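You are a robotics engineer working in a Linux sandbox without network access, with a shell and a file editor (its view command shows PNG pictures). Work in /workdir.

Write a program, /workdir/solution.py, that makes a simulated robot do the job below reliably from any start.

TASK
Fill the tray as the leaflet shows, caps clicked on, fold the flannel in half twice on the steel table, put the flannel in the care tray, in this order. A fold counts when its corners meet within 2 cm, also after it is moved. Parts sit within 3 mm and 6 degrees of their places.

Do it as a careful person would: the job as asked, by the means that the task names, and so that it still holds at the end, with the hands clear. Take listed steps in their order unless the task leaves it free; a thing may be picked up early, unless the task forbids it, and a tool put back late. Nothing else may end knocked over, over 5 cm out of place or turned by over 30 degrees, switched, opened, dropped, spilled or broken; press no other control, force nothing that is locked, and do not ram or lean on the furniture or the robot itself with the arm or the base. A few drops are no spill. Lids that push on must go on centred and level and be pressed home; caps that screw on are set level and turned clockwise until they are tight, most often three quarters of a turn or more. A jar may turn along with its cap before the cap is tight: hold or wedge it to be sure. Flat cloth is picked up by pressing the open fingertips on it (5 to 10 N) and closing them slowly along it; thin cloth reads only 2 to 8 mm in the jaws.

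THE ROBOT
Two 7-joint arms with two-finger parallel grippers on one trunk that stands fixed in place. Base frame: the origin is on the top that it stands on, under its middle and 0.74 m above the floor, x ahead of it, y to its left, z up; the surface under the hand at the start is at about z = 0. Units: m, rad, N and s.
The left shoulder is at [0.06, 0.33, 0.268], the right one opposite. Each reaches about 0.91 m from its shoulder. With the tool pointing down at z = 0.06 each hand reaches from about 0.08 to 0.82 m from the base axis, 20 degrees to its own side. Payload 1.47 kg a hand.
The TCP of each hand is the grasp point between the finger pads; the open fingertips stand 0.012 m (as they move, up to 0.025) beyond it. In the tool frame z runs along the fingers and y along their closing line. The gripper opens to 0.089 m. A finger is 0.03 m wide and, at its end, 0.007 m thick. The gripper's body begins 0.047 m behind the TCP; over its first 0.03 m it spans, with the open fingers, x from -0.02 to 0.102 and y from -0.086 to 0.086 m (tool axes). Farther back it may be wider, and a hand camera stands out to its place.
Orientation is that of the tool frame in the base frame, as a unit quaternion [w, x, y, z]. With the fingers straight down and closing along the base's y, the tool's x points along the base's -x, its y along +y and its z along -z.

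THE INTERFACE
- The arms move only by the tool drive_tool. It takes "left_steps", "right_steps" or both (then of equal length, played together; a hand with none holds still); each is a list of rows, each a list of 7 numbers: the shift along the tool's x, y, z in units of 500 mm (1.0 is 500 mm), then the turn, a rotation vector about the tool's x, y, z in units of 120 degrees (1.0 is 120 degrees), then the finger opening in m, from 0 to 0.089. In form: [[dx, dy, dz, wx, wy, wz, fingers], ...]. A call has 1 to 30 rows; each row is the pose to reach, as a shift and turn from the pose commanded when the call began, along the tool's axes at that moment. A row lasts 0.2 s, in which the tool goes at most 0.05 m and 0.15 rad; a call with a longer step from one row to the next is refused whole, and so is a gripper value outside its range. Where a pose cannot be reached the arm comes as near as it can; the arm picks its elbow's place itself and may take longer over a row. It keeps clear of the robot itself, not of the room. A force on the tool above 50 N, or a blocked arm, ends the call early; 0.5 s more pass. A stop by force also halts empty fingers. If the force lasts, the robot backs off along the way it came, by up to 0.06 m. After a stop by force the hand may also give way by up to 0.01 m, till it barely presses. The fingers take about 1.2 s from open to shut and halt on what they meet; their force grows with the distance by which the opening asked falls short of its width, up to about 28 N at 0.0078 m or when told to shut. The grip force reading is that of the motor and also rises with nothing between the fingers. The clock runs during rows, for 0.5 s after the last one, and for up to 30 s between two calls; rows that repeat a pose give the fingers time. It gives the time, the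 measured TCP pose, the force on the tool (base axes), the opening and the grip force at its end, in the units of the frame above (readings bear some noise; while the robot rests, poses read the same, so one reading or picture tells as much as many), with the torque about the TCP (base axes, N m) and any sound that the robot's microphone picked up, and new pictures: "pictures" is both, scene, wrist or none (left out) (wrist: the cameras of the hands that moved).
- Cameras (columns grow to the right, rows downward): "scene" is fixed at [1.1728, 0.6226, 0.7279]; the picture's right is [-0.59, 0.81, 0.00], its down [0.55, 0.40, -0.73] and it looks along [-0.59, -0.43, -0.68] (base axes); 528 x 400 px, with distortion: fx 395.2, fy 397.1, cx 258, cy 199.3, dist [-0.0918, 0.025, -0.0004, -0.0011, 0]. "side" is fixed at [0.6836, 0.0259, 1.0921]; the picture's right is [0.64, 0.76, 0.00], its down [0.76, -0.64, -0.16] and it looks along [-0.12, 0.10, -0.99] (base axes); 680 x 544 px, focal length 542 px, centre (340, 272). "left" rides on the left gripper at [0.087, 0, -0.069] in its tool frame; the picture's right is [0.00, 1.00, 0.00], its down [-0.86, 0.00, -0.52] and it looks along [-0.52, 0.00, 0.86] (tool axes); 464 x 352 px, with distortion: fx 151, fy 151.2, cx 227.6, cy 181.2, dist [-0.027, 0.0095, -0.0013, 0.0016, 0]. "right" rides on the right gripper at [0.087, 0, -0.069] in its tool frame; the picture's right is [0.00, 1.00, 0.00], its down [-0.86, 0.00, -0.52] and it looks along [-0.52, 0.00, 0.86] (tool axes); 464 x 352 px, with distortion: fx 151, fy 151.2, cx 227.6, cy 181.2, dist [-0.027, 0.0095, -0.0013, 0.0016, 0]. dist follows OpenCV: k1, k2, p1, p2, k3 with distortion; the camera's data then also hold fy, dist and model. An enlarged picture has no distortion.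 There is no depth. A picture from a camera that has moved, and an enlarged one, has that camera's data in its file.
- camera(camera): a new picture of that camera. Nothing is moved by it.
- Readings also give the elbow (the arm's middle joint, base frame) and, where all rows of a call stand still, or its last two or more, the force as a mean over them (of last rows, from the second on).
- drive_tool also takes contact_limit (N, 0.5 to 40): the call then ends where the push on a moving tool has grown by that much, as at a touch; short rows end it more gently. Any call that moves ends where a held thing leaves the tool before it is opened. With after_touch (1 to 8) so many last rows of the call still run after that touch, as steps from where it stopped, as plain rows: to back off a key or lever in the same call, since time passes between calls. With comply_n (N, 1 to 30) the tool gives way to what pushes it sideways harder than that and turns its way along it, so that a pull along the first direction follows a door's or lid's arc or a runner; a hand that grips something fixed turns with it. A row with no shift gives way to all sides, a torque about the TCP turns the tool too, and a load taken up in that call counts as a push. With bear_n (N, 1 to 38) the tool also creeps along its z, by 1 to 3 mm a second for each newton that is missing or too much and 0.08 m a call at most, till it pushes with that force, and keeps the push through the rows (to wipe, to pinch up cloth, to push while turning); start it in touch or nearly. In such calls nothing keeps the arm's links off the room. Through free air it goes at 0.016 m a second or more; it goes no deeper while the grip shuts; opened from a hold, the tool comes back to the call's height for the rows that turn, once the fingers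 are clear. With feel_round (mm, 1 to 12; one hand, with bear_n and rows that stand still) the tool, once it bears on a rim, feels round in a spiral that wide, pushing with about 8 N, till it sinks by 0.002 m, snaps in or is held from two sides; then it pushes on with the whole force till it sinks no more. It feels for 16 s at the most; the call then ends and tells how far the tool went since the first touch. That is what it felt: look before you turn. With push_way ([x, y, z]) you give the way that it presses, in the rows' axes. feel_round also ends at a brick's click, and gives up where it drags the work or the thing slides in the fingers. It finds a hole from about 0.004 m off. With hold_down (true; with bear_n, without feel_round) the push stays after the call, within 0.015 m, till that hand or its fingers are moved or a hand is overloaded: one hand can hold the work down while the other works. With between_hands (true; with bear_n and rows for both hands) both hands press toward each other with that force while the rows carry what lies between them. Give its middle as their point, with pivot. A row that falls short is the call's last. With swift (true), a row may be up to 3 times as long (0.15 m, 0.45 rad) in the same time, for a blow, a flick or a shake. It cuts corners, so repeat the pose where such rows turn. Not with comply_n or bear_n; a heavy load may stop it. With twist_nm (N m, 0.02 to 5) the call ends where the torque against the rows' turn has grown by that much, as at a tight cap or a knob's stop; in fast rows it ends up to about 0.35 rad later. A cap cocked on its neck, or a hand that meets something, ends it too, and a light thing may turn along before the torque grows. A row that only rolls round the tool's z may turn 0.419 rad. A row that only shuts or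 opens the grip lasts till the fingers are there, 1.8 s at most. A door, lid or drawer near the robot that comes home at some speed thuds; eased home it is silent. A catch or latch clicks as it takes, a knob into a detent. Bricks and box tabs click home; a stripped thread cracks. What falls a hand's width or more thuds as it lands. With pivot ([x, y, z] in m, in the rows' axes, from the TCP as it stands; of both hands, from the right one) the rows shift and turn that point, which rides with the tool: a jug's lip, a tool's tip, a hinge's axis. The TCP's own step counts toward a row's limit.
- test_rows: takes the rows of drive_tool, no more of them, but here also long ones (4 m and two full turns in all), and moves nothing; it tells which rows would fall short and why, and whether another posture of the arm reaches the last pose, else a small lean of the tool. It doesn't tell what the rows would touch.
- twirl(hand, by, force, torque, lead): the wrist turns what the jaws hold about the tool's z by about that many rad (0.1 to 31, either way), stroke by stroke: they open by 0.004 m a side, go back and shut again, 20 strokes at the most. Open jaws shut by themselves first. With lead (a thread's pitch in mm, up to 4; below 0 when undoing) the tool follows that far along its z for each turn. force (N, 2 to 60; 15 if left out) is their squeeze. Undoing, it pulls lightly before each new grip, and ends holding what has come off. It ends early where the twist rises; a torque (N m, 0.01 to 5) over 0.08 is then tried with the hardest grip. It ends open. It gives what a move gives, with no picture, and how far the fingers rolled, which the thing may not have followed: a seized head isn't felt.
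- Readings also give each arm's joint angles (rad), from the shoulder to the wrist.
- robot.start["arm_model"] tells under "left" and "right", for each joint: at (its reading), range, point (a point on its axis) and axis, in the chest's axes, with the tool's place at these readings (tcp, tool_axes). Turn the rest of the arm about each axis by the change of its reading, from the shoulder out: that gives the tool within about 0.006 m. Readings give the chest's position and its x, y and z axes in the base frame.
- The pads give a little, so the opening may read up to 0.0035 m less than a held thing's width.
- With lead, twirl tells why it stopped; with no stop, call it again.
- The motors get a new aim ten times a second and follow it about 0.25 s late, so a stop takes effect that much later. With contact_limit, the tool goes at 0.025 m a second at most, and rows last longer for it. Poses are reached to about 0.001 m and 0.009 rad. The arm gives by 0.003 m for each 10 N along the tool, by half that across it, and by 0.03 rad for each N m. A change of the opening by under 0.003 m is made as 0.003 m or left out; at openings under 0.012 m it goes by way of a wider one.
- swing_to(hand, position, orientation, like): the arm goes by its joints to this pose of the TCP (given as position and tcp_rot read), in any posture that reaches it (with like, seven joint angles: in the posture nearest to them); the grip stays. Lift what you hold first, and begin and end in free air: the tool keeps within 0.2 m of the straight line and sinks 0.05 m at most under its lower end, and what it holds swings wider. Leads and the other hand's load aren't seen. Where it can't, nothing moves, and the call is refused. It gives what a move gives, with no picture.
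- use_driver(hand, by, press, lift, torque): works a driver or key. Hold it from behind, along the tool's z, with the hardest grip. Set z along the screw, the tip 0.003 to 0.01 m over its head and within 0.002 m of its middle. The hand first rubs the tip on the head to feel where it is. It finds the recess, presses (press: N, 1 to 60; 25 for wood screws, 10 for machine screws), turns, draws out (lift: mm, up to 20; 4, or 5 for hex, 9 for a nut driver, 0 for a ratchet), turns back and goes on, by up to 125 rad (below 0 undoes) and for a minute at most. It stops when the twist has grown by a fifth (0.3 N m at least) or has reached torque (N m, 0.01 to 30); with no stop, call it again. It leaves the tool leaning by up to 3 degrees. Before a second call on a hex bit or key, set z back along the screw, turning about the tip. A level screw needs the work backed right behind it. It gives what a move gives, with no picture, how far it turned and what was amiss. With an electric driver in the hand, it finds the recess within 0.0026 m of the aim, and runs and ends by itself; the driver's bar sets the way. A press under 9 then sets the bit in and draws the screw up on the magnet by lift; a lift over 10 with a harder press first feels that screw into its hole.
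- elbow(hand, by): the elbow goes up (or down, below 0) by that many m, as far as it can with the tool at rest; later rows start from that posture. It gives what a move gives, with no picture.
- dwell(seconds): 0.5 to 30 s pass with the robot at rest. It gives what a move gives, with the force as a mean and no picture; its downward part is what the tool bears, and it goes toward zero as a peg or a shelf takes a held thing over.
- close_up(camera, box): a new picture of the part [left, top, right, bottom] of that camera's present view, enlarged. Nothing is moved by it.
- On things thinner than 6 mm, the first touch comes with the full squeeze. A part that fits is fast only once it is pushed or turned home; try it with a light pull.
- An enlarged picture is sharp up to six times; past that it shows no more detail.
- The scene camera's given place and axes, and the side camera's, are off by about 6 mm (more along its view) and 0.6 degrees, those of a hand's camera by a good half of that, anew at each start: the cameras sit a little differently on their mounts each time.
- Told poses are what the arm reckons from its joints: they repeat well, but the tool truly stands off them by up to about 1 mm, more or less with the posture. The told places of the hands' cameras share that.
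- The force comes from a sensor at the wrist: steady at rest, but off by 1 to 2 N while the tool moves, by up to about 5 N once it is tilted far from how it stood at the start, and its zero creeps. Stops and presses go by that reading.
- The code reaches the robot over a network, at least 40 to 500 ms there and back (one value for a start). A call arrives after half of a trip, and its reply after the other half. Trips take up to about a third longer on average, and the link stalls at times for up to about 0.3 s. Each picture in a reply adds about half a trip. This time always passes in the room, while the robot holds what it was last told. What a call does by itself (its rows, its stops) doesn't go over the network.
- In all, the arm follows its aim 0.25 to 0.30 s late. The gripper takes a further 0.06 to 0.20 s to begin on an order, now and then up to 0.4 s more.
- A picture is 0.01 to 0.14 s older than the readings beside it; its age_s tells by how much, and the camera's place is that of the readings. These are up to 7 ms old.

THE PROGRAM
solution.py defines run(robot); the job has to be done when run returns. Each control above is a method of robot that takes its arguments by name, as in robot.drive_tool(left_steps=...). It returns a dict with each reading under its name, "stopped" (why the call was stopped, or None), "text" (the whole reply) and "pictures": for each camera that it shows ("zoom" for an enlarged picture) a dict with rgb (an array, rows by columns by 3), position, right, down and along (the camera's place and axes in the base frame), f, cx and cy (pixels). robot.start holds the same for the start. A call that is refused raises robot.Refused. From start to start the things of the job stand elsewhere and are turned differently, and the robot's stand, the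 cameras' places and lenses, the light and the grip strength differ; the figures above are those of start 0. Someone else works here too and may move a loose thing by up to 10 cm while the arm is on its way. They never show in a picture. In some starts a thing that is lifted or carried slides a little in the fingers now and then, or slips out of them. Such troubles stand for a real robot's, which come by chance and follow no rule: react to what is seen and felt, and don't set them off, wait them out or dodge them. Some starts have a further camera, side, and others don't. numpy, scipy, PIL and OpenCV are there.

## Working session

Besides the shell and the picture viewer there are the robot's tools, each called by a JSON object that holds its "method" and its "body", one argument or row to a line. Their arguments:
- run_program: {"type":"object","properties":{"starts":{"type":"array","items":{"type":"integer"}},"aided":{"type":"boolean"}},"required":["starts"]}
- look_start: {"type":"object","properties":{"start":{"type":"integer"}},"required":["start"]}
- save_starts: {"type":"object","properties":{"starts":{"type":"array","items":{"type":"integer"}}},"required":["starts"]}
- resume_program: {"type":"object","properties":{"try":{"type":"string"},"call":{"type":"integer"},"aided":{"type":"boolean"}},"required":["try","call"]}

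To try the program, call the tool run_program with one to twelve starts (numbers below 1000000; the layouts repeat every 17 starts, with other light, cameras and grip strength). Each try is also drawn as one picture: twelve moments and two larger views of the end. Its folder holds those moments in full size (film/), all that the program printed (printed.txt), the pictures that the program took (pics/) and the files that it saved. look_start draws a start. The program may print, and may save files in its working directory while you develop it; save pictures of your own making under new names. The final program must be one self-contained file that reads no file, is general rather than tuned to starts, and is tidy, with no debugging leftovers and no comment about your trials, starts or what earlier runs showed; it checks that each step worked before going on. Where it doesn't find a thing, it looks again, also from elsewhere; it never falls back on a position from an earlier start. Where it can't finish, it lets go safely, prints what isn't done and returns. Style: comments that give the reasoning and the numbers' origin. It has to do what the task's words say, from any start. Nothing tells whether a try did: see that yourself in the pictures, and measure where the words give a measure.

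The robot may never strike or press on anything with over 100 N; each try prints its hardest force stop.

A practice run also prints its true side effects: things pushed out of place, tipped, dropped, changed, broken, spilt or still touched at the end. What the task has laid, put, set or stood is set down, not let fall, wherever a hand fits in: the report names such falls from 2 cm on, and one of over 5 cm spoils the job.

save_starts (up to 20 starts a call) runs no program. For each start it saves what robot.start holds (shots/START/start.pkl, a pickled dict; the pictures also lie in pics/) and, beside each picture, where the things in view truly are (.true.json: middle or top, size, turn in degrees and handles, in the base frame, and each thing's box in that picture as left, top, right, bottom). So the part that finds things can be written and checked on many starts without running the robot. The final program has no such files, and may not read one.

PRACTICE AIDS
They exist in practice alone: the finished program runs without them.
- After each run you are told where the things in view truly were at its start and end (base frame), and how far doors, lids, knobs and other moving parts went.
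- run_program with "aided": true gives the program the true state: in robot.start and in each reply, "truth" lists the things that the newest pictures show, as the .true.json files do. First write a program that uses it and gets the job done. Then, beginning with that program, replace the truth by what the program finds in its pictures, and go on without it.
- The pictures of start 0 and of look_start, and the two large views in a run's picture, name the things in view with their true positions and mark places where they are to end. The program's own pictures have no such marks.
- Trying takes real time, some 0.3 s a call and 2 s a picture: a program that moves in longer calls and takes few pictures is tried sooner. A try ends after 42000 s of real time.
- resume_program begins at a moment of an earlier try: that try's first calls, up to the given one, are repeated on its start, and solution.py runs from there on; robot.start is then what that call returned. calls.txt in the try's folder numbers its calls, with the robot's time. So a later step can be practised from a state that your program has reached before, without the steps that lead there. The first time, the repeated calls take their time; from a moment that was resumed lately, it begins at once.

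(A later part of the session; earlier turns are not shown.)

{"method": "run_program", "body": {
  "starts": [1,2,3,4,6,7,9,10,11,12,15,16],
  "aided": true
}}

```text
start 1: the program ran to its end; ended at 111 s after 54 calls; force stops 1, the hardest at 89 N; side effects: none; picture: runs/008_start1/film.png
truly, at the start (base frame, m): antiseptic spray bottle middle [0.781, 0.289, 0.042], turned 151.0 degrees; mouth drops bottle middle [0.684, 0.411, 0.036], turned -120.0 degrees; wound gel jar middle [0.746, 0.341, 0.026], turned 117.0 degrees; wound powder shaker middle [0.662, 0.643, 0.033], turned -53.0 degrees; swab tube middle [0.639, 0.468, 0.038], turned 72.0 degrees; orange cap middle [0.399, -0.066, 0.013], turned -65.0 degrees; blue cap middle [0.396, 0.066, 0.012], turned 29.0 degrees; white cap middle [0.475, 0.062, 0.008], turned 84.0 degrees; yellow cap middle [0.574, 0.066, 0.009], turned -115.0 degrees; red cap middle [0.61, 0.138, 0.01], turned -94.0 degrees; flannel middle [0.28, -0.085, 0.019], its own corners [[0.206, -0.148, 0.003], [0.281, -0.054, 0.003], [0.328, 0.054, 0.021], [0.343, -0.192, 0.003]], 35% lying open; steel table top [0.322, 0.244, 0.0], turned 45.0 degrees; care tray inside top [0.534, 0.291, 0.004], turned -142.0 degrees; leaflet middle [0.321, 0.545, 0.133], turned 45.0 degrees; care tray middle [0.517, 0.313, 0.017], turned -142.0 degrees
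truly, at the end (base frame, m): antiseptic spray bottle middle [0.781, 0.289, 0.042], turned 151.0 degrees; mouth drops bottle middle [0.684, 0.411, 0.036], turned -120.0 degrees; wound gel jar middle [0.746, 0.341, 0.026], turned 117.0 degrees; wound powder shaker middle [0.662, 0.643, 0.033], turned -53.0 degrees; swab tube middle [0.639, 0.468, 0.038], turned 72.0 degrees; orange cap middle [0.671, 0.312, 0.019], turned 41.0 degrees; blue cap middle [0.44, 0.186, 0.012], turned 121.0 degrees; white cap middle [0.547, 0.128, 0.008], turned 58.0 degrees; yellow cap middle [0.657, 0.132, 0.009], turned 178.0 degrees; red cap middle [0.666, 0.195, 0.01], turned -118.0 degrees; flannel middle [0.559, 0.193, 0.018], its own corners [[0.551, 0.01, 0.005], [0.42, 0.162, 0.018], [0.525, 0.346, 0.007], [0.678, 0.247, 0.003]], 60% lying open; steel table top [0.322, 0.244, 0.0], turned 45.0 degrees; care tray inside top [0.544, 0.297, 0.004], turned -139.0 degrees; care tray middle [0.526, 0.318, 0.017], turned -139.0 degrees
solution.py:147: RuntimeWarning: Mean of empty slice.
  m=(cv2.remap(teal(p),uv[...,0],uv[...,1],1)>.3)&(np.linalg.norm(g,axis=2)<r); d=g[m].mean(0); return np.arctan2(d[1],d[0])
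  ret = um.true_divide(

start 2: the program ran to its end; ended at 110 s after 51 calls; force stops 0; side effects: none; picture: runs/008_start2/film.png
truly, at the start (base frame, m): antiseptic spray bottle middle [0.715, 0.514, 0.042], turned 46.0 degrees; mouth drops bottle middle [0.543, 0.5, 0.036], turned 46.0 degrees; wound gel jar middle [0.57, 0.446, 0.026], turned 104.0 degrees; wound powder shaker middle [0.834, 0.405, 0.033], turned 36.0 degrees; swab tube middle [0.625, 0.37, 0.038], turned 36.0 degrees; orange cap middle [0.676, 0.386, 0.013], turned 70.0 degrees; blue cap middle [0.726, 0.344, 0.012], turned -106.0 degrees; white cap middle [0.639, 0.123, 0.008], turned 57.0 degrees; yellow cap middle [0.578, 0.025, 0.009], turned 6.0 degrees; red cap middle [0.716, 0.232, 0.01], turned -109.0 degrees; flannel middle [0.32, -0.075, 0.019], its own corners [[0.244, -0.137, 0.003], [0.302, -0.046, 0.003], [0.379, 0.071, 0.032], [0.381, -0.187, 0.003]], 38% lying open; steel table top [0.322, 0.244, 0.0], turned 45.0 degrees; care tray inside top [0.448, 0.21, 0.004], turned 144.0 degrees; leaflet middle [0.369, 0.562, 0.133], turned 46.0 degrees; care tray middle [0.464, 0.232, 0.017], turned 144.0 degrees
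truly, at the end (base frame, m): antiseptic spray bottle middle [0.715, 0.514, 0.042], turned 46.0 degrees; mouth drops bottle middle [0.543, 0.5, 0.036], turned 46.0 degrees; wound gel jar middle [0.57, 0.446, 0.026], turned 104.0 degrees; wound powder shaker middle [0.834, 0.405, 0.033], turned 36.0 degrees; swab tube middle [0.625, 0.37, 0.038], turned 36.0 degrees; orange cap middle [0.676, 0.386, 0.013], turned 70.0 degrees; blue cap middle [0.726, 0.344, 0.012], turned -106.0 degrees; white cap middle [0.639, 0.123, 0.008], turned 57.0 degrees; yellow cap middle [0.566, 0.228, 0.013], turned -7.0 degrees; red cap middle [0.716, 0.232, 0.01], turned -109.0 degrees; flannel middle [0.269, 0.064, 0.013], its own corners [[0.264, 0.157, 0.02], [0.271, 0.157, 0.003], [0.259, 0.165, 0.003], [0.276, 0.167, 0.014]], 27% lying open; steel table top [0.322, 0.244, 0.0], turned 45.0 degrees; care tray inside top [0.456, 0.213, 0.004], turned 146.0 degrees; care tray middle [0.472, 0.236, 0.017], turned 146.0 degrees

start 3: the program ran to its end; ended at 163 s after 71 calls; force stops 0; side effects: none; picture: runs/008_start3/film.png
truly, at the start (base frame, m): antiseptic spray bottle middle [0.777, 0.538, 0.042], turned 136.0 degrees; mouth drops bottle middle [0.68, 0.198, 0.036], turned -47.0 degrees; wound gel jar middle [0.798, 0.446, 0.026], turned 117.0 degrees; wound powder shaker middle [0.591, 0.531, 0.033], turned 11.0 degrees; swab tube middle [0.713, 0.44, 0.038], turned -55.0 degrees; orange cap middle [0.413, 0.036, 0.013], turned -50.0 degrees; blue cap middle [0.492, 0.111, 0.012], turned -95.0 degrees; white cap middle [0.32, 0.167, 0.008], turned -136.0 degrees; yellow cap middle [0.531, 0.018, 0.009], turned -37.0 degrees; red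 cap middle [0.58, 0.041, 0.01], turned -87.0 degrees; flannel middle [0.258, 0.002, 0.02], its own corners [[0.194, -0.067, 0.003], [0.243, 0.028, 0.003], [0.295, 0.145, 0.003], [0.33, -0.096, 0.003]], 35% lying open; steel table top [0.322, 0.244, 0.0], turned 45.0 degrees; care tray inside top [0.513, 0.336, 0.004], turned 45.0 degrees; leaflet middle [0.297, 0.515, 0.133], turned 57.0 degrees; care tray middle [0.532, 0.316, 0.017], turned 45.0 degrees
truly, at the end (base frame, m): antiseptic spray bottle middle [0.777, 0.538, 0.042], turned 136.0 degrees; mouth drops bottle middle [0.68, 0.198, 0.036], turned -47.0 degrees; wound gel jar middle [0.798, 0.446, 0.026], turned 117.0 degrees; wound powder shaker middle [0.591, 0.531, 0.033], turned 11.0 degrees; swab tube middle [0.713, 0.44, 0.038], turned -55.0 degrees; orange cap middle [0.628, 0.352, 0.017], turned -55.0 degrees; blue cap middle [0.597, 0.372, 0.016], turned -114.0 degrees; white cap middle [0.575, 0.398, 0.012], turned -148.0 degrees; yellow cap middle [0.546, 0.424, 0.02], turned -50.0 degrees; red cap middle [0.522, 0.447, 0.014], turned -104.0 degrees; flannel middle [0.315, 0.092, 0.012], its own corners [[0.294, 0.174, 0.021], [0.32, 0.201, 0.003], [0.329, 0.2, 0.011], [0.31, 0.181, 0.015]], 28% lying open; steel table top [0.322, 0.244, 0.0], turned 45.0 degrees; care tray inside top [0.518, 0.342, 0.004], turned 45.0 degrees; care tray middle [0.537, 0.322, 0.017], turned 45.0 degrees; leaflet middle [0.297, 0.515, 0.133], turned 57.0 degrees

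start 4: the program ran to its end; ended at 100 s after 48 calls; force stops 1, the hardest at 84 N; side effects: none; picture: runs/008_start4/film.png
truly, at the start (base frame, m): antiseptic spray bottle middle [0.654, 0.381, 0.042], turned -170.0 degrees; mouth drops bottle middle [0.612, 0.446, 0.036], turned 174.0 degrees; wound gel jar middle [0.701, 0.441, 0.026], turned -107.0 degrees; wound powder shaker middle [0.617, 0.532, 0.033], turned 58.0 degrees; swab tube middle [0.578, 0.479, 0.038], turned -44.0 degrees; orange cap middle [0.796, 0.34, 0.013], turned -163.0 degrees; blue cap middle [0.714, 0.309, 0.012], turned -176.0 degrees; white cap middle [0.485, 0.049, 0.008], turned 106.0 degrees; yellow cap middle [0.423, -0.033, 0.009], turned -14.0 degrees; red cap middle [0.72, 0.103, 0.01], turned 123.0 degrees; flannel middle [0.285, -0.106, 0.022], its own corners [[0.239, -0.182, 0.003], [0.277, -0.087, 0.002], [0.265, 0.036, 0.011], [0.352, -0.206, 0.016]], 24% lying open; steel table top [0.322, 0.173, 0.0], turned 45.0 degrees; care tray inside top [0.513, 0.265, 0.004], turned 45.0 degrees; leaflet middle [0.365, 0.489, 0.133], turned 47.0 degrees; care tray middle [0.532, 0.246, 0.017], turned 45.0 degrees
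truly, at the end (base frame, m): antiseptic spray bottle middle [0.654, 0.381, 0.042], turned -170.0 degrees; mouth drops bottle middle [0.612, 0.446, 0.036], turned 174.0 degrees; wound gel jar middle [0.701, 0.441, 0.026], turned -107.0 degrees; wound powder shaker middle [0.617, 0.532, 0.033], turned 58.0 degrees; swab tube middle [0.578, 0.479, 0.038], turned -44.0 degrees; orange cap middle [0.796, 0.34, 0.013], turned -163.0 degrees; blue cap middle [0.714, 0.309, 0.012], turned -176.0 degrees; white cap middle [0.627, 0.279, 0.012], turned 95.0 degrees; yellow cap middle [0.596, 0.301, 0.013], turned -12.0 degrees; red cap middle [0.72, 0.103, 0.01], turned 123.0 degrees; flannel middle [0.236, -0.103, 0.011], its own corners [[0.203, -0.015, 0.024], [0.199, -0.055, 0.003], [0.159, -0.103, 0.01], [0.392, -0.232, 0.019]], 40% lying open; steel table top [0.322, 0.173, 0.0], turned 45.0 degrees; care tray inside top [0.518, 0.27, 0.004], turned 45.0 degrees; care tray middle [0.537, 0.251, 0.017], turned 45.0 degrees
solution.py:147: RuntimeWarning: Mean of empty slice.
  m=(cv2.remap(teal(p),uv[...,0],uv[...,1],1)>.3)&(np.linalg.norm(g,axis=2)<r); d=g[m].mean(0); return np.arctan2(d[1],d[0])
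  ret = um.true_divide(

start 6: the program ran to its end; ended at 129 s after 61 calls; force stops 0; side effects: none; picture: runs/008_start6/film.png
truly, at the start (base frame, m): antiseptic spray bottle middle [0.764, 0.228, 0.042], turned -13.0 degrees; mouth drops bottle middle [0.722, 0.327, 0.036], turned -16.0 degrees; wound gel jar middle [0.769, 0.447, 0.026], turned -83.0 degrees; wound powder shaker middle [0.594, 0.497, 0.033], turned -15.0 degrees; swab tube middle [0.609, 0.418, 0.038], turned -113.0 degrees; orange cap middle [0.73, 0.12, 0.013], turned -28.0 degrees; blue cap middle [0.44, -0.147, 0.012], turned 11.0 degrees; white cap middle [0.441, -0.06, 0.008], turned 113.0 degrees; yellow cap middle [0.473, 0.029, 0.009], turned -112.0 degrees; red cap middle [0.62, 0.063, 0.01], turned 145.0 degrees; flannel middle [0.274, -0.024, 0.017], its own corners [[0.236, -0.119, 0.003], [0.245, -0.015, 0.003], [0.244, 0.138, 0.003], [0.397, -0.085, 0.003]], 38% lying open; steel table top [0.322, 0.173, 0.0], turned 45.0 degrees; care tray inside top [0.513, 0.265, 0.004], turned 45.0 degrees; leaflet middle [0.34, 0.494, 0.133], turned 41.0 degrees; care tray middle [0.532, 0.246, 0.017], turned 45.0 degrees
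truly, at the end (base frame, m): antiseptic spray bottle middle [0.764, 0.228, 0.042], turned -13.0 degrees; mouth drops bottle middle [0.722, 0.327, 0.036], turned -16.0 degrees; wound gel jar middle [0.769, 0.447, 0.026], turned -83.0 degrees; wound powder shaker middle [0.594, 0.497, 0.033], turned -15.0 degrees; swab tube middle [0.609, 0.418, 0.038], turned -113.0 degrees; orange cap middle [0.73, 0.12, 0.013], turned -28.0 degrees; blue cap middle [0.629, 0.282, 0.016], turned 17.0 degrees; white cap middle [0.603, 0.301, 0.012], turned 113.0 degrees; yellow cap middle [0.576, 0.327, 0.02], turned -121.0 degrees; red cap middle [0.62, 0.063, 0.01], turned 145.0 degrees; flannel middle [0.368, -0.115, 0.012], its own corners [[0.338, -0.036, 0.003], [0.372, -0.013, 0.01], [0.397, -0.003, 0.003], [0.359, -0.031, 0.003]], 30% lying open; steel table top [0.322, 0.173, 0.0], turned 45.0 degrees; care tray inside top [0.519, 0.272, 0.004], turned 44.0 degrees; care tray middle [0.538, 0.253, 0.017], turned 44.0 degrees

start 7: the program ran to its end; ended at 98 s after 51 calls; force stops 0; side effects: none; picture: runs/008_start7/film.png
truly, at the start (base frame, m): antiseptic spray bottle middle [0.727, 0.6, 0.042], turned 98.0 degrees; mouth drops bottle middle [0.706, 0.542, 0.036], turned -98.0 degrees; wound gel jar middle [0.64, 0.591, 0.026], turned -12.0 degrees; wound powder shaker middle [0.687, 0.462, 0.033], turned 59.0 degrees; swab tube middle [0.713, 0.381, 0.038], turned -52.0 degrees; orange cap middle [0.775, 0.337, 0.013], turned 172.0 degrees; blue cap middle [0.768, 0.469, 0.012], turned -34.0 degrees; white cap middle [0.612, 0.123, 0.008], turned 74.0 degrees; yellow cap middle [0.469, 0.099, 0.009], turned 139.0 degrees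; red cap middle [0.783, 0.231, 0.01], turned -89.0 degrees; flannel middle [0.291, -0.065, 0.021], its own corners [[0.21, -0.12, 0.003], [0.289, -0.045, 0.003], [0.339, 0.069, 0.003], [0.278, -0.135, 0.019]], 24% lying open; steel table top [0.322, 0.244, 0.0], turned 45.0 degrees; care tray inside top [0.513, 0.336, 0.004], turned 45.0 degrees; leaflet middle [0.327, 0.528, 0.133], turned 34.0 degrees; care tray middle [0.532, 0.316, 0.017], turned 45.0 degrees
truly, at the end (base frame, m): antiseptic spray bottle middle [0.727, 0.6, 0.042], turned 98.0 degrees; mouth drops bottle middle [0.706, 0.542, 0.036], turned -98.0 degrees; wound gel jar middle [0.64, 0.591, 0.026], turned -12.0 degrees; wound powder shaker middle [0.687, 0.462, 0.033], turned 59.0 degrees; swab tube middle [0.713, 0.381, 0.038], turned -52.0 degrees; orange cap middle [0.775, 0.337, 0.013], turned 172.0 degrees; blue cap middle [0.768, 0.469, 0.012], turned -34.0 degrees; white cap middle [0.612, 0.123, 0.008], turned 74.0 degrees; yellow cap middle [0.628, 0.35, 0.013], turned 124.0 degrees; red cap middle [0.783, 0.231, 0.01], turned -89.0 degrees; flannel middle [0.331, 0.086, 0.018], its own corners [[0.327, 0.157, 0.048], [0.328, 0.187, 0.003], [0.363, 0.112, 0.013], [0.376, 0.119, 0.03]], 25% lying open; steel table top [0.322, 0.244, 0.0], turned 45.0 degrees; care tray inside top [0.517, 0.341, 0.004], turned 45.0 degrees; care tray middle [0.537, 0.321, 0.017], turned 45.0 degrees; leaflet middle [0.327, 0.528, 0.133], turned 34.0 degrees

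start 9: the program ran to its end; ended at 144 s after 66 calls; force stops 0; side effects: none; picture: runs/008_start9/film.png
truly, at the start (base frame, m): antiseptic spray bottle middle [0.666, 0.515, 0.042], turned -40.0 degrees; mouth drops bottle middle [0.578, 0.498, 0.036], turned 65.0 degrees; wound gel jar middle [0.672, 0.221, 0.026], turned 85.0 degrees; wound powder shaker middle [0.735, 0.278, 0.033], turned 177.0 degrees; swab tube middle [0.624, 0.469, 0.038], turned -147.0 degrees; orange cap middle [0.439, 0.132, 0.013], turned 75.0 degrees; blue cap middle [0.363, 0.176, 0.012], turned -158.0 degrees; white cap middle [0.374, 0.024, 0.008], turned -153.0 degrees; yellow cap middle [0.507, 0.029, 0.009], turned 78.0 degrees; red cap middle [0.522, 0.127, 0.01], turned 139.0 degrees; flannel middle [0.215, -0.002, 0.018], its own corners [[0.187, -0.097, 0.003], [0.19, 0.025, 0.003], [0.178, 0.143, 0.003], [0.33, -0.053, 0.003]], 36% lying open; steel table top [0.286, 0.279, 0.0], turned 45.0 degrees; care tray inside top [0.477, 0.371, 0.004], turned 45.0 degrees; leaflet middle [0.328, 0.55, 0.133], turned 42.0 degrees; care tray middle [0.497, 0.352, 0.017], turned 45.0 degrees
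truly, at the end (base frame, m): antiseptic spray bottle middle [0.666, 0.515, 0.042], turned -40.0 degrees; mouth drops bottle middle [0.578, 0.498, 0.036], turned 65.0 degrees; wound gel jar middle [0.672, 0.221, 0.026], turned 85.0 degrees; wound powder shaker middle [0.735, 0.278, 0.033], turned 177.0 degrees; swab tube middle [0.624, 0.469, 0.038], turned -147.0 degrees; orange cap middle [0.59, 0.386, 0.017], turned 58.0 degrees; blue cap middle [0.562, 0.405, 0.016], turned -177.0 degrees; white cap middle [0.536, 0.431, 0.012], turned -153.0 degrees; yellow cap middle [0.509, 0.459, 0.013], turned 67.0 degrees; red cap middle [0.522, 0.127, 0.01], turned 139.0 degrees; flannel middle [0.299, 0.113, 0.012], its own corners [[0.298, 0.203, 0.021], [0.316, 0.21, 0.003], [0.31, 0.217, 0.01], [0.313, 0.208, 0.015]], 27% lying open; steel table top [0.286, 0.279, 0.0], turned 45.0 degrees; care tray inside top [0.482, 0.376, 0.004], turned 45.0 degrees; care tray middle [0.501, 0.357, 0.017], turned 45.0 degrees; leaflet middle [0.328, 0.55, 0.133], turned 42.0 degrees

start 10: the program ran to its end; ended at 156 s after 66 calls; force stops 0; side effects: ck tray tipped; ck tray on the floor; ck spray cap on the floor; ck drops cap on the floor; ck gel on the floor; ck gel cap on the floor; picture: runs/008_start10/film.png
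truly, at the start (base frame, m): antiseptic spray bottle middle [0.627, 0.553, 0.042], turned -117.0 degrees; mouth drops bottle middle [0.703, 0.628, 0.036], turned 8.0 degrees; wound gel jar middle [0.652, 0.217, 0.026], turned -147.0 degrees; wound powder shaker middle [0.561, 0.575, 0.033], turned -147.0 degrees; swab tube middle [0.788, 0.435, 0.038], turned 132.0 degrees; orange cap middle [0.721, 0.3, 0.013], turned -31.0 degrees; blue cap middle [0.363, 0.027, 0.012], turned 54.0 degrees; white cap middle [0.41, -0.034, 0.008], turned 51.0 degrees; yellow cap middle [0.463, 0.021, 0.009], turned 76.0 degrees; red cap middle [0.356, 0.192, 0.01], turned -134.0 degrees; flannel middle [0.229, 0.049, 0.018], its own corners [[0.197, -0.051, 0.003], [0.202, 0.075, 0.003], [0.197, 0.201, 0.003], [0.34, -0.006, 0.003]], 36% lying open; steel table top [0.286, 0.279, 0.0], turned 45.0 degrees; care tray inside top [0.477, 0.371, 0.004], turned 45.0 degrees; care tray middle [0.497, 0.352, 0.017], turned 45.0 degrees; leaflet middle [0.306, 0.585, 0.133], turned 37.0 degrees
truly, at the end (base frame, m): antiseptic spray bottle middle [0.719, 0.502, 0.042], turned -115.0 degrees; mouth drops bottle middle [0.71, 0.635, 0.036], turned 9.0 degrees; wound gel jar middle [1.03, -0.088, -0.721], turned -130.0 degrees; wound powder shaker middle [0.706, 0.468, 0.033], turned -157.0 degrees; swab tube middle [0.788, 0.435, 0.038], turned 132.0 degrees; orange cap middle [0.666, 0.205, -0.725], turned 6.0 degrees; blue cap middle [0.966, 0.264, -0.728], turned 128.0 degrees; white cap middle [0.891, 0.075, -0.732], turned 16.0 degrees; yellow cap middle [1.806, -0.324, -0.723], turned 26.0 degrees; red cap middle [1.557, -0.827, -0.73], turned 66.0 degrees; flannel middle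 [0.195, 0.07, 0.014], its own corners [[0.136, 0.163, 0.003], [0.149, 0.171, 0.005], [0.312, 0.154, 0.003], [0.187, -0.005, 0.003]], 39% lying open; steel table top [0.286, 0.279, 0.0], turned 45.0 degrees

start 11: the program ran to its end; ended at 97 s after 51 calls; force stops 0; side effects: none; picture: runs/008_start11/film.png
truly, at the start (base frame, m): antiseptic spray bottle middle [0.652, 0.479, 0.042], turned 147.0 degrees; mouth drops bottle middle [0.752, 0.251, 0.036], turned 138.0 degrees; wound gel jar middle [0.694, 0.434, 0.026], turned -96.0 degrees; wound powder shaker middle [0.752, 0.53, 0.033], turned -78.0 degrees; swab tube middle [0.637, 0.137, 0.038], turned -159.0 degrees; orange cap middle [0.794, 0.36, 0.013], turned -122.0 degrees; blue cap middle [0.852, 0.43, 0.012], turned 37.0 degrees; white cap middle [0.721, 0.182, 0.008], turned -129.0 degrees; yellow cap middle [0.587, 0.098, 0.009], turned -64.0 degrees; red cap middle [0.342, 0.183, 0.01], turned 171.0 degrees; flannel middle [0.257, -0.015, 0.017], its own corners [[0.193, -0.089, 0.003], [0.235, 0.005, 0.003], [0.277, 0.136, 0.021], [0.339, -0.117, 0.003]], 38% lying open; steel table top [0.322, 0.244, 0.0], turned 45.0 degrees; care tray inside top [0.513, 0.336, 0.004], turned 45.0 degrees; leaflet middle [0.297, 0.518, 0.133], turned 58.0 degrees; care tray middle [0.532, 0.316, 0.017], turned 45.0 degrees
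truly, at the end (base frame, m): antiseptic spray bottle middle [0.652, 0.479, 0.042], turned 147.0 degrees; mouth drops bottle middle [0.752, 0.251, 0.036], turned 138.0 degrees; wound gel jar middle [0.694, 0.434, 0.026], turned -96.0 degrees; wound powder shaker middle [0.752, 0.53, 0.033], turned -78.0 degrees; swab tube middle [0.637, 0.137, 0.038], turned -159.0 degrees; orange cap middle [0.794, 0.36, 0.013], turned -122.0 degrees; blue cap middle [0.852, 0.43, 0.012], turned 37.0 degrees; white cap middle [0.721, 0.182, 0.008], turned -129.0 degrees; yellow cap middle [0.587, 0.098, 0.009], turned -64.0 degrees; red cap middle [0.629, 0.35, 0.014], turned 154.0 degrees; flannel middle [0.331, 0.112, 0.013], its own corners [[0.328, 0.207, 0.021], [0.331, 0.209, 0.003], [0.329, 0.211, 0.008], [0.342, 0.214, 0.012]], 26% lying open; steel table top [0.322, 0.244, 0.0], turned 45.0 degrees; care tray inside top [0.518, 0.341, 0.004], turned 45.0 degrees; care tray middle [0.537, 0.321, 0.017], turned 45.0 degrees; leaflet middle [0.297, 0.518, 0.133], turned 58.0 degrees

start 12: the program ran to its end; ended at 93 s after 51 calls; force stops 0; side effects: none; picture: runs/008_start12/film.png
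truly, at the start (base frame, m): antiseptic spray bottle middle [0.662, 0.192, 0.042], turned -55.0 degrees; mouth drops bottle middle [0.783, 0.526, 0.036], turned 175.0 degrees; wound gel jar middle [0.746, 0.248, 0.026], turned 41.0 degrees; wound powder shaker middle [0.703, 0.496, 0.033], turned 51.0 degrees; swab tube middle [0.742, 0.44, 0.038], turned 66.0 degrees; orange cap middle [0.712, 0.401, 0.013], turned -41.0 degrees; blue cap middle [0.79, 0.328, 0.012], turned -38.0 degrees; white cap middle [0.649, 0.118, 0.008], turned -142.0 degrees; yellow cap middle [0.485, 0.128, 0.009], turned -78.0 degrees; red cap middle [0.575, 0.119, 0.01], turned -66.0 degrees; flannel middle [0.323, -0.04, 0.018], its own corners [[0.292, -0.132, 0.003], [0.296, -0.014, 0.003], [0.292, 0.108, 0.003], [0.432, -0.098, 0.003]], 37% lying open; steel table top [0.322, 0.244, 0.0], turned 45.0 degrees; care tray inside top [0.513, 0.336, 0.004], turned 45.0 degrees; leaflet middle [0.323, 0.49, 0.133], turned 41.0 degrees; care tray middle [0.532, 0.316, 0.017], turned 45.0 degrees
truly, at the end (base frame, m): antiseptic spray bottle middle [0.662, 0.192, 0.042], turned -55.0 degrees; mouth drops bottle middle [0.783, 0.526, 0.036], turned 175.0 degrees; wound gel jar middle [0.746, 0.248, 0.026], turned 41.0 degrees; wound powder shaker middle [0.703, 0.496, 0.033], turned 51.0 degrees; swab tube middle [0.742, 0.44, 0.038], turned 66.0 degrees; orange cap middle [0.712, 0.401, 0.013], turned -41.0 degrees; blue cap middle [0.79, 0.328, 0.012], turned -38.0 degrees; white cap middle [0.649, 0.118, 0.008], turned -142.0 degrees; yellow cap middle [0.626, 0.352, 0.013], turned -99.0 degrees; red cap middle [0.575, 0.119, 0.01], turned -66.0 degrees; flannel middle [0.296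, 0.11, 0.016], its own corners [[0.294, 0.163, 0.046], [0.325, 0.215, 0.003], [0.348, 0.176, 0.016], [0.338, 0.149, 0.031]], 24% lying open; steel table top [0.322, 0.244, 0.0], turned 45.0 degrees; care tray inside top [0.518, 0.338, 0.004], turned 47.0 degrees; care tray middle [0.538, 0.319, 0.017], turned 47.0 degrees; leaflet middle [0.323, 0.49, 0.133], turned 41.0 degrees

start 15: the program ran to its end; ended at 86 s after 43 calls; force stops 8, the hardest at 66 N; side effects: none; picture: runs/008_start15/film.png
truly, at the start (base frame, m): antiseptic spray bottle middle [0.691, 0.483, 0.042], turned -80.0 degrees; mouth drops bottle middle [0.48, 0.486, 0.036], turned 65.0 degrees; wound gel jar middle [0.743, 0.545, 0.026], turned -175.0 degrees; wound powder shaker middle [0.602, 0.493, 0.033], turned -94.0 degrees; swab tube middle [0.662, 0.353, 0.038], turned 160.0 degrees; orange cap middle [0.757, 0.33, 0.013], turned 4.0 degrees; blue cap middle [0.691, 0.191, 0.012], turned -132.0 degrees; white cap middle [0.548, 0.018, 0.008], turned -9.0 degrees; yellow cap middle [0.608, 0.07, 0.009], turned 92.0 degrees; red cap middle [0.649, 0.128, 0.01], turned -67.0 degrees; flannel middle [0.243, -0.001, 0.017], its own corners [[0.22, -0.106, 0.003], [0.211, 0.021, 0.003], [0.193, 0.143, 0.003], [0.383, -0.012, 0.003]], 40% lying open; steel table top [0.322, 0.244, 0.0], turned 45.0 degrees; care tray inside top [0.436, 0.267, 0.004], turned 52.0 degrees; leaflet middle [0.3, 0.528, 0.133], turned 52.0 degrees; care tray middle [0.458, 0.25, 0.017], turned 52.0 degrees
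truly, at the end (base frame, m): antiseptic spray bottle middle [0.691, 0.483, 0.042], turned -80.0 degrees; mouth drops bottle middle [0.48, 0.486, 0.036], turned 65.0 degrees; wound gel jar middle [0.743, 0.545, 0.026], turned -175.0 degrees; wound powder shaker middle [0.602, 0.493, 0.033], turned -94.0 degrees; swab tube middle [0.662, 0.353, 0.038], turned 160.0 degrees; orange cap middle [0.757, 0.33, 0.013], turned 4.0 degrees; blue cap middle [0.691, 0.191, 0.012], turned -132.0 degrees; white cap middle [0.546, 0.277, 0.012], turned -22.0 degrees; yellow cap middle [0.608, 0.07, 0.009], turned 92.0 degrees; red cap middle [0.649, 0.128, 0.01], turned -67.0 degrees; flannel middle [0.243, -0.001, 0.017], its own corners [[0.22, -0.106, 0.003], [0.211, 0.021, 0.003], [0.193, 0.143, 0.003], [0.383, -0.012, 0.003]], 40% lying open; steel table top [0.322, 0.244, 0.0], turned 45.0 degrees; care tray inside top [0.436, 0.267, 0.004], turned 52.0 degrees; care tray middle [0.458, 0.25, 0.017], turned 52.0 degrees

start 16: the program ran to its end; ended at 130 s after 58 calls; force stops 0; side effects: none; picture: runs/008_start16/film.png
truly, at the start (base frame, m): antiseptic spray bottle middle [0.721, 0.366, 0.042], turned -121.0 degrees; mouth drops bottle middle [0.773, 0.294, 0.036], turned -117.0 degrees; wound gel jar middle [0.685, 0.143, 0.026], turned 144.0 degrees; wound powder shaker middle [0.64, 0.511, 0.033], turned 120.0 degrees; swab tube middle [0.69, 0.576, 0.038], turned -86.0 degrees; orange cap middle [0.747, 0.204, 0.013], turned 143.0 degrees; blue cap middle [0.423, 0.01, 0.012], turned 85.0 degrees; white cap middle [0.537, 0.044, 0.008], turned 65.0 degrees; yellow cap middle [0.421, 0.079, 0.009], turned -43.0 degrees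; red cap middle [0.465, 0.141, 0.01], turned 43.0 degrees; flannel middle [0.265, 0.037, 0.021], its own corners [[0.212, -0.037, 0.003], [0.254, 0.058, 0.003], [0.26, 0.18, 0.004], [0.274, -0.032, 0.011]], 24% lying open; steel table top [0.322, 0.244, 0.0], turned 45.0 degrees; care tray inside top [0.513, 0.336, 0.004], turned 45.0 degrees; leaflet middle [0.325, 0.533, 0.133], turned 56.0 degrees; care tray middle [0.532, 0.316, 0.017], turned 45.0 degrees
truly, at the end (base frame, m): antiseptic spray bottle middle [0.721, 0.366, 0.042], turned -121.0 degrees; mouth drops bottle middle [0.773, 0.294, 0.036], turned -117.0 degrees; wound gel jar middle [0.685, 0.143, 0.026], turned 144.0 degrees; wound powder shaker middle [0.64, 0.511, 0.033], turned 120.0 degrees; swab tube middle [0.69, 0.576, 0.038], turned -86.0 degrees; orange cap middle [0.747, 0.204, 0.013], turned 143.0 degrees; blue cap middle [0.631, 0.35, 0.016], turned 84.0 degrees; white cap middle [0.601, 0.368, 0.012], turned 52.0 degrees; yellow cap middle [0.574, 0.397, 0.013], turned -53.0 degrees; red cap middle [0.546, 0.423, 0.014], turned 23.0 degrees; flannel middle [0.339, -0.072, 0.005], its own corners [[0.22, -0.107, 0.003], [0.275, 0.116, 0.003], [0.525, 0.004, 0.003], [0.392, -0.255, 0.001]], 88% lying open; steel table top [0.322, 0.244, 0.0], turned 45.0 degrees; care tray inside top [0.518, 0.341, 0.004], turned 45.0 degrees; care tray middle [0.537, 0.322, 0.017], turned 45.0 degrees
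```

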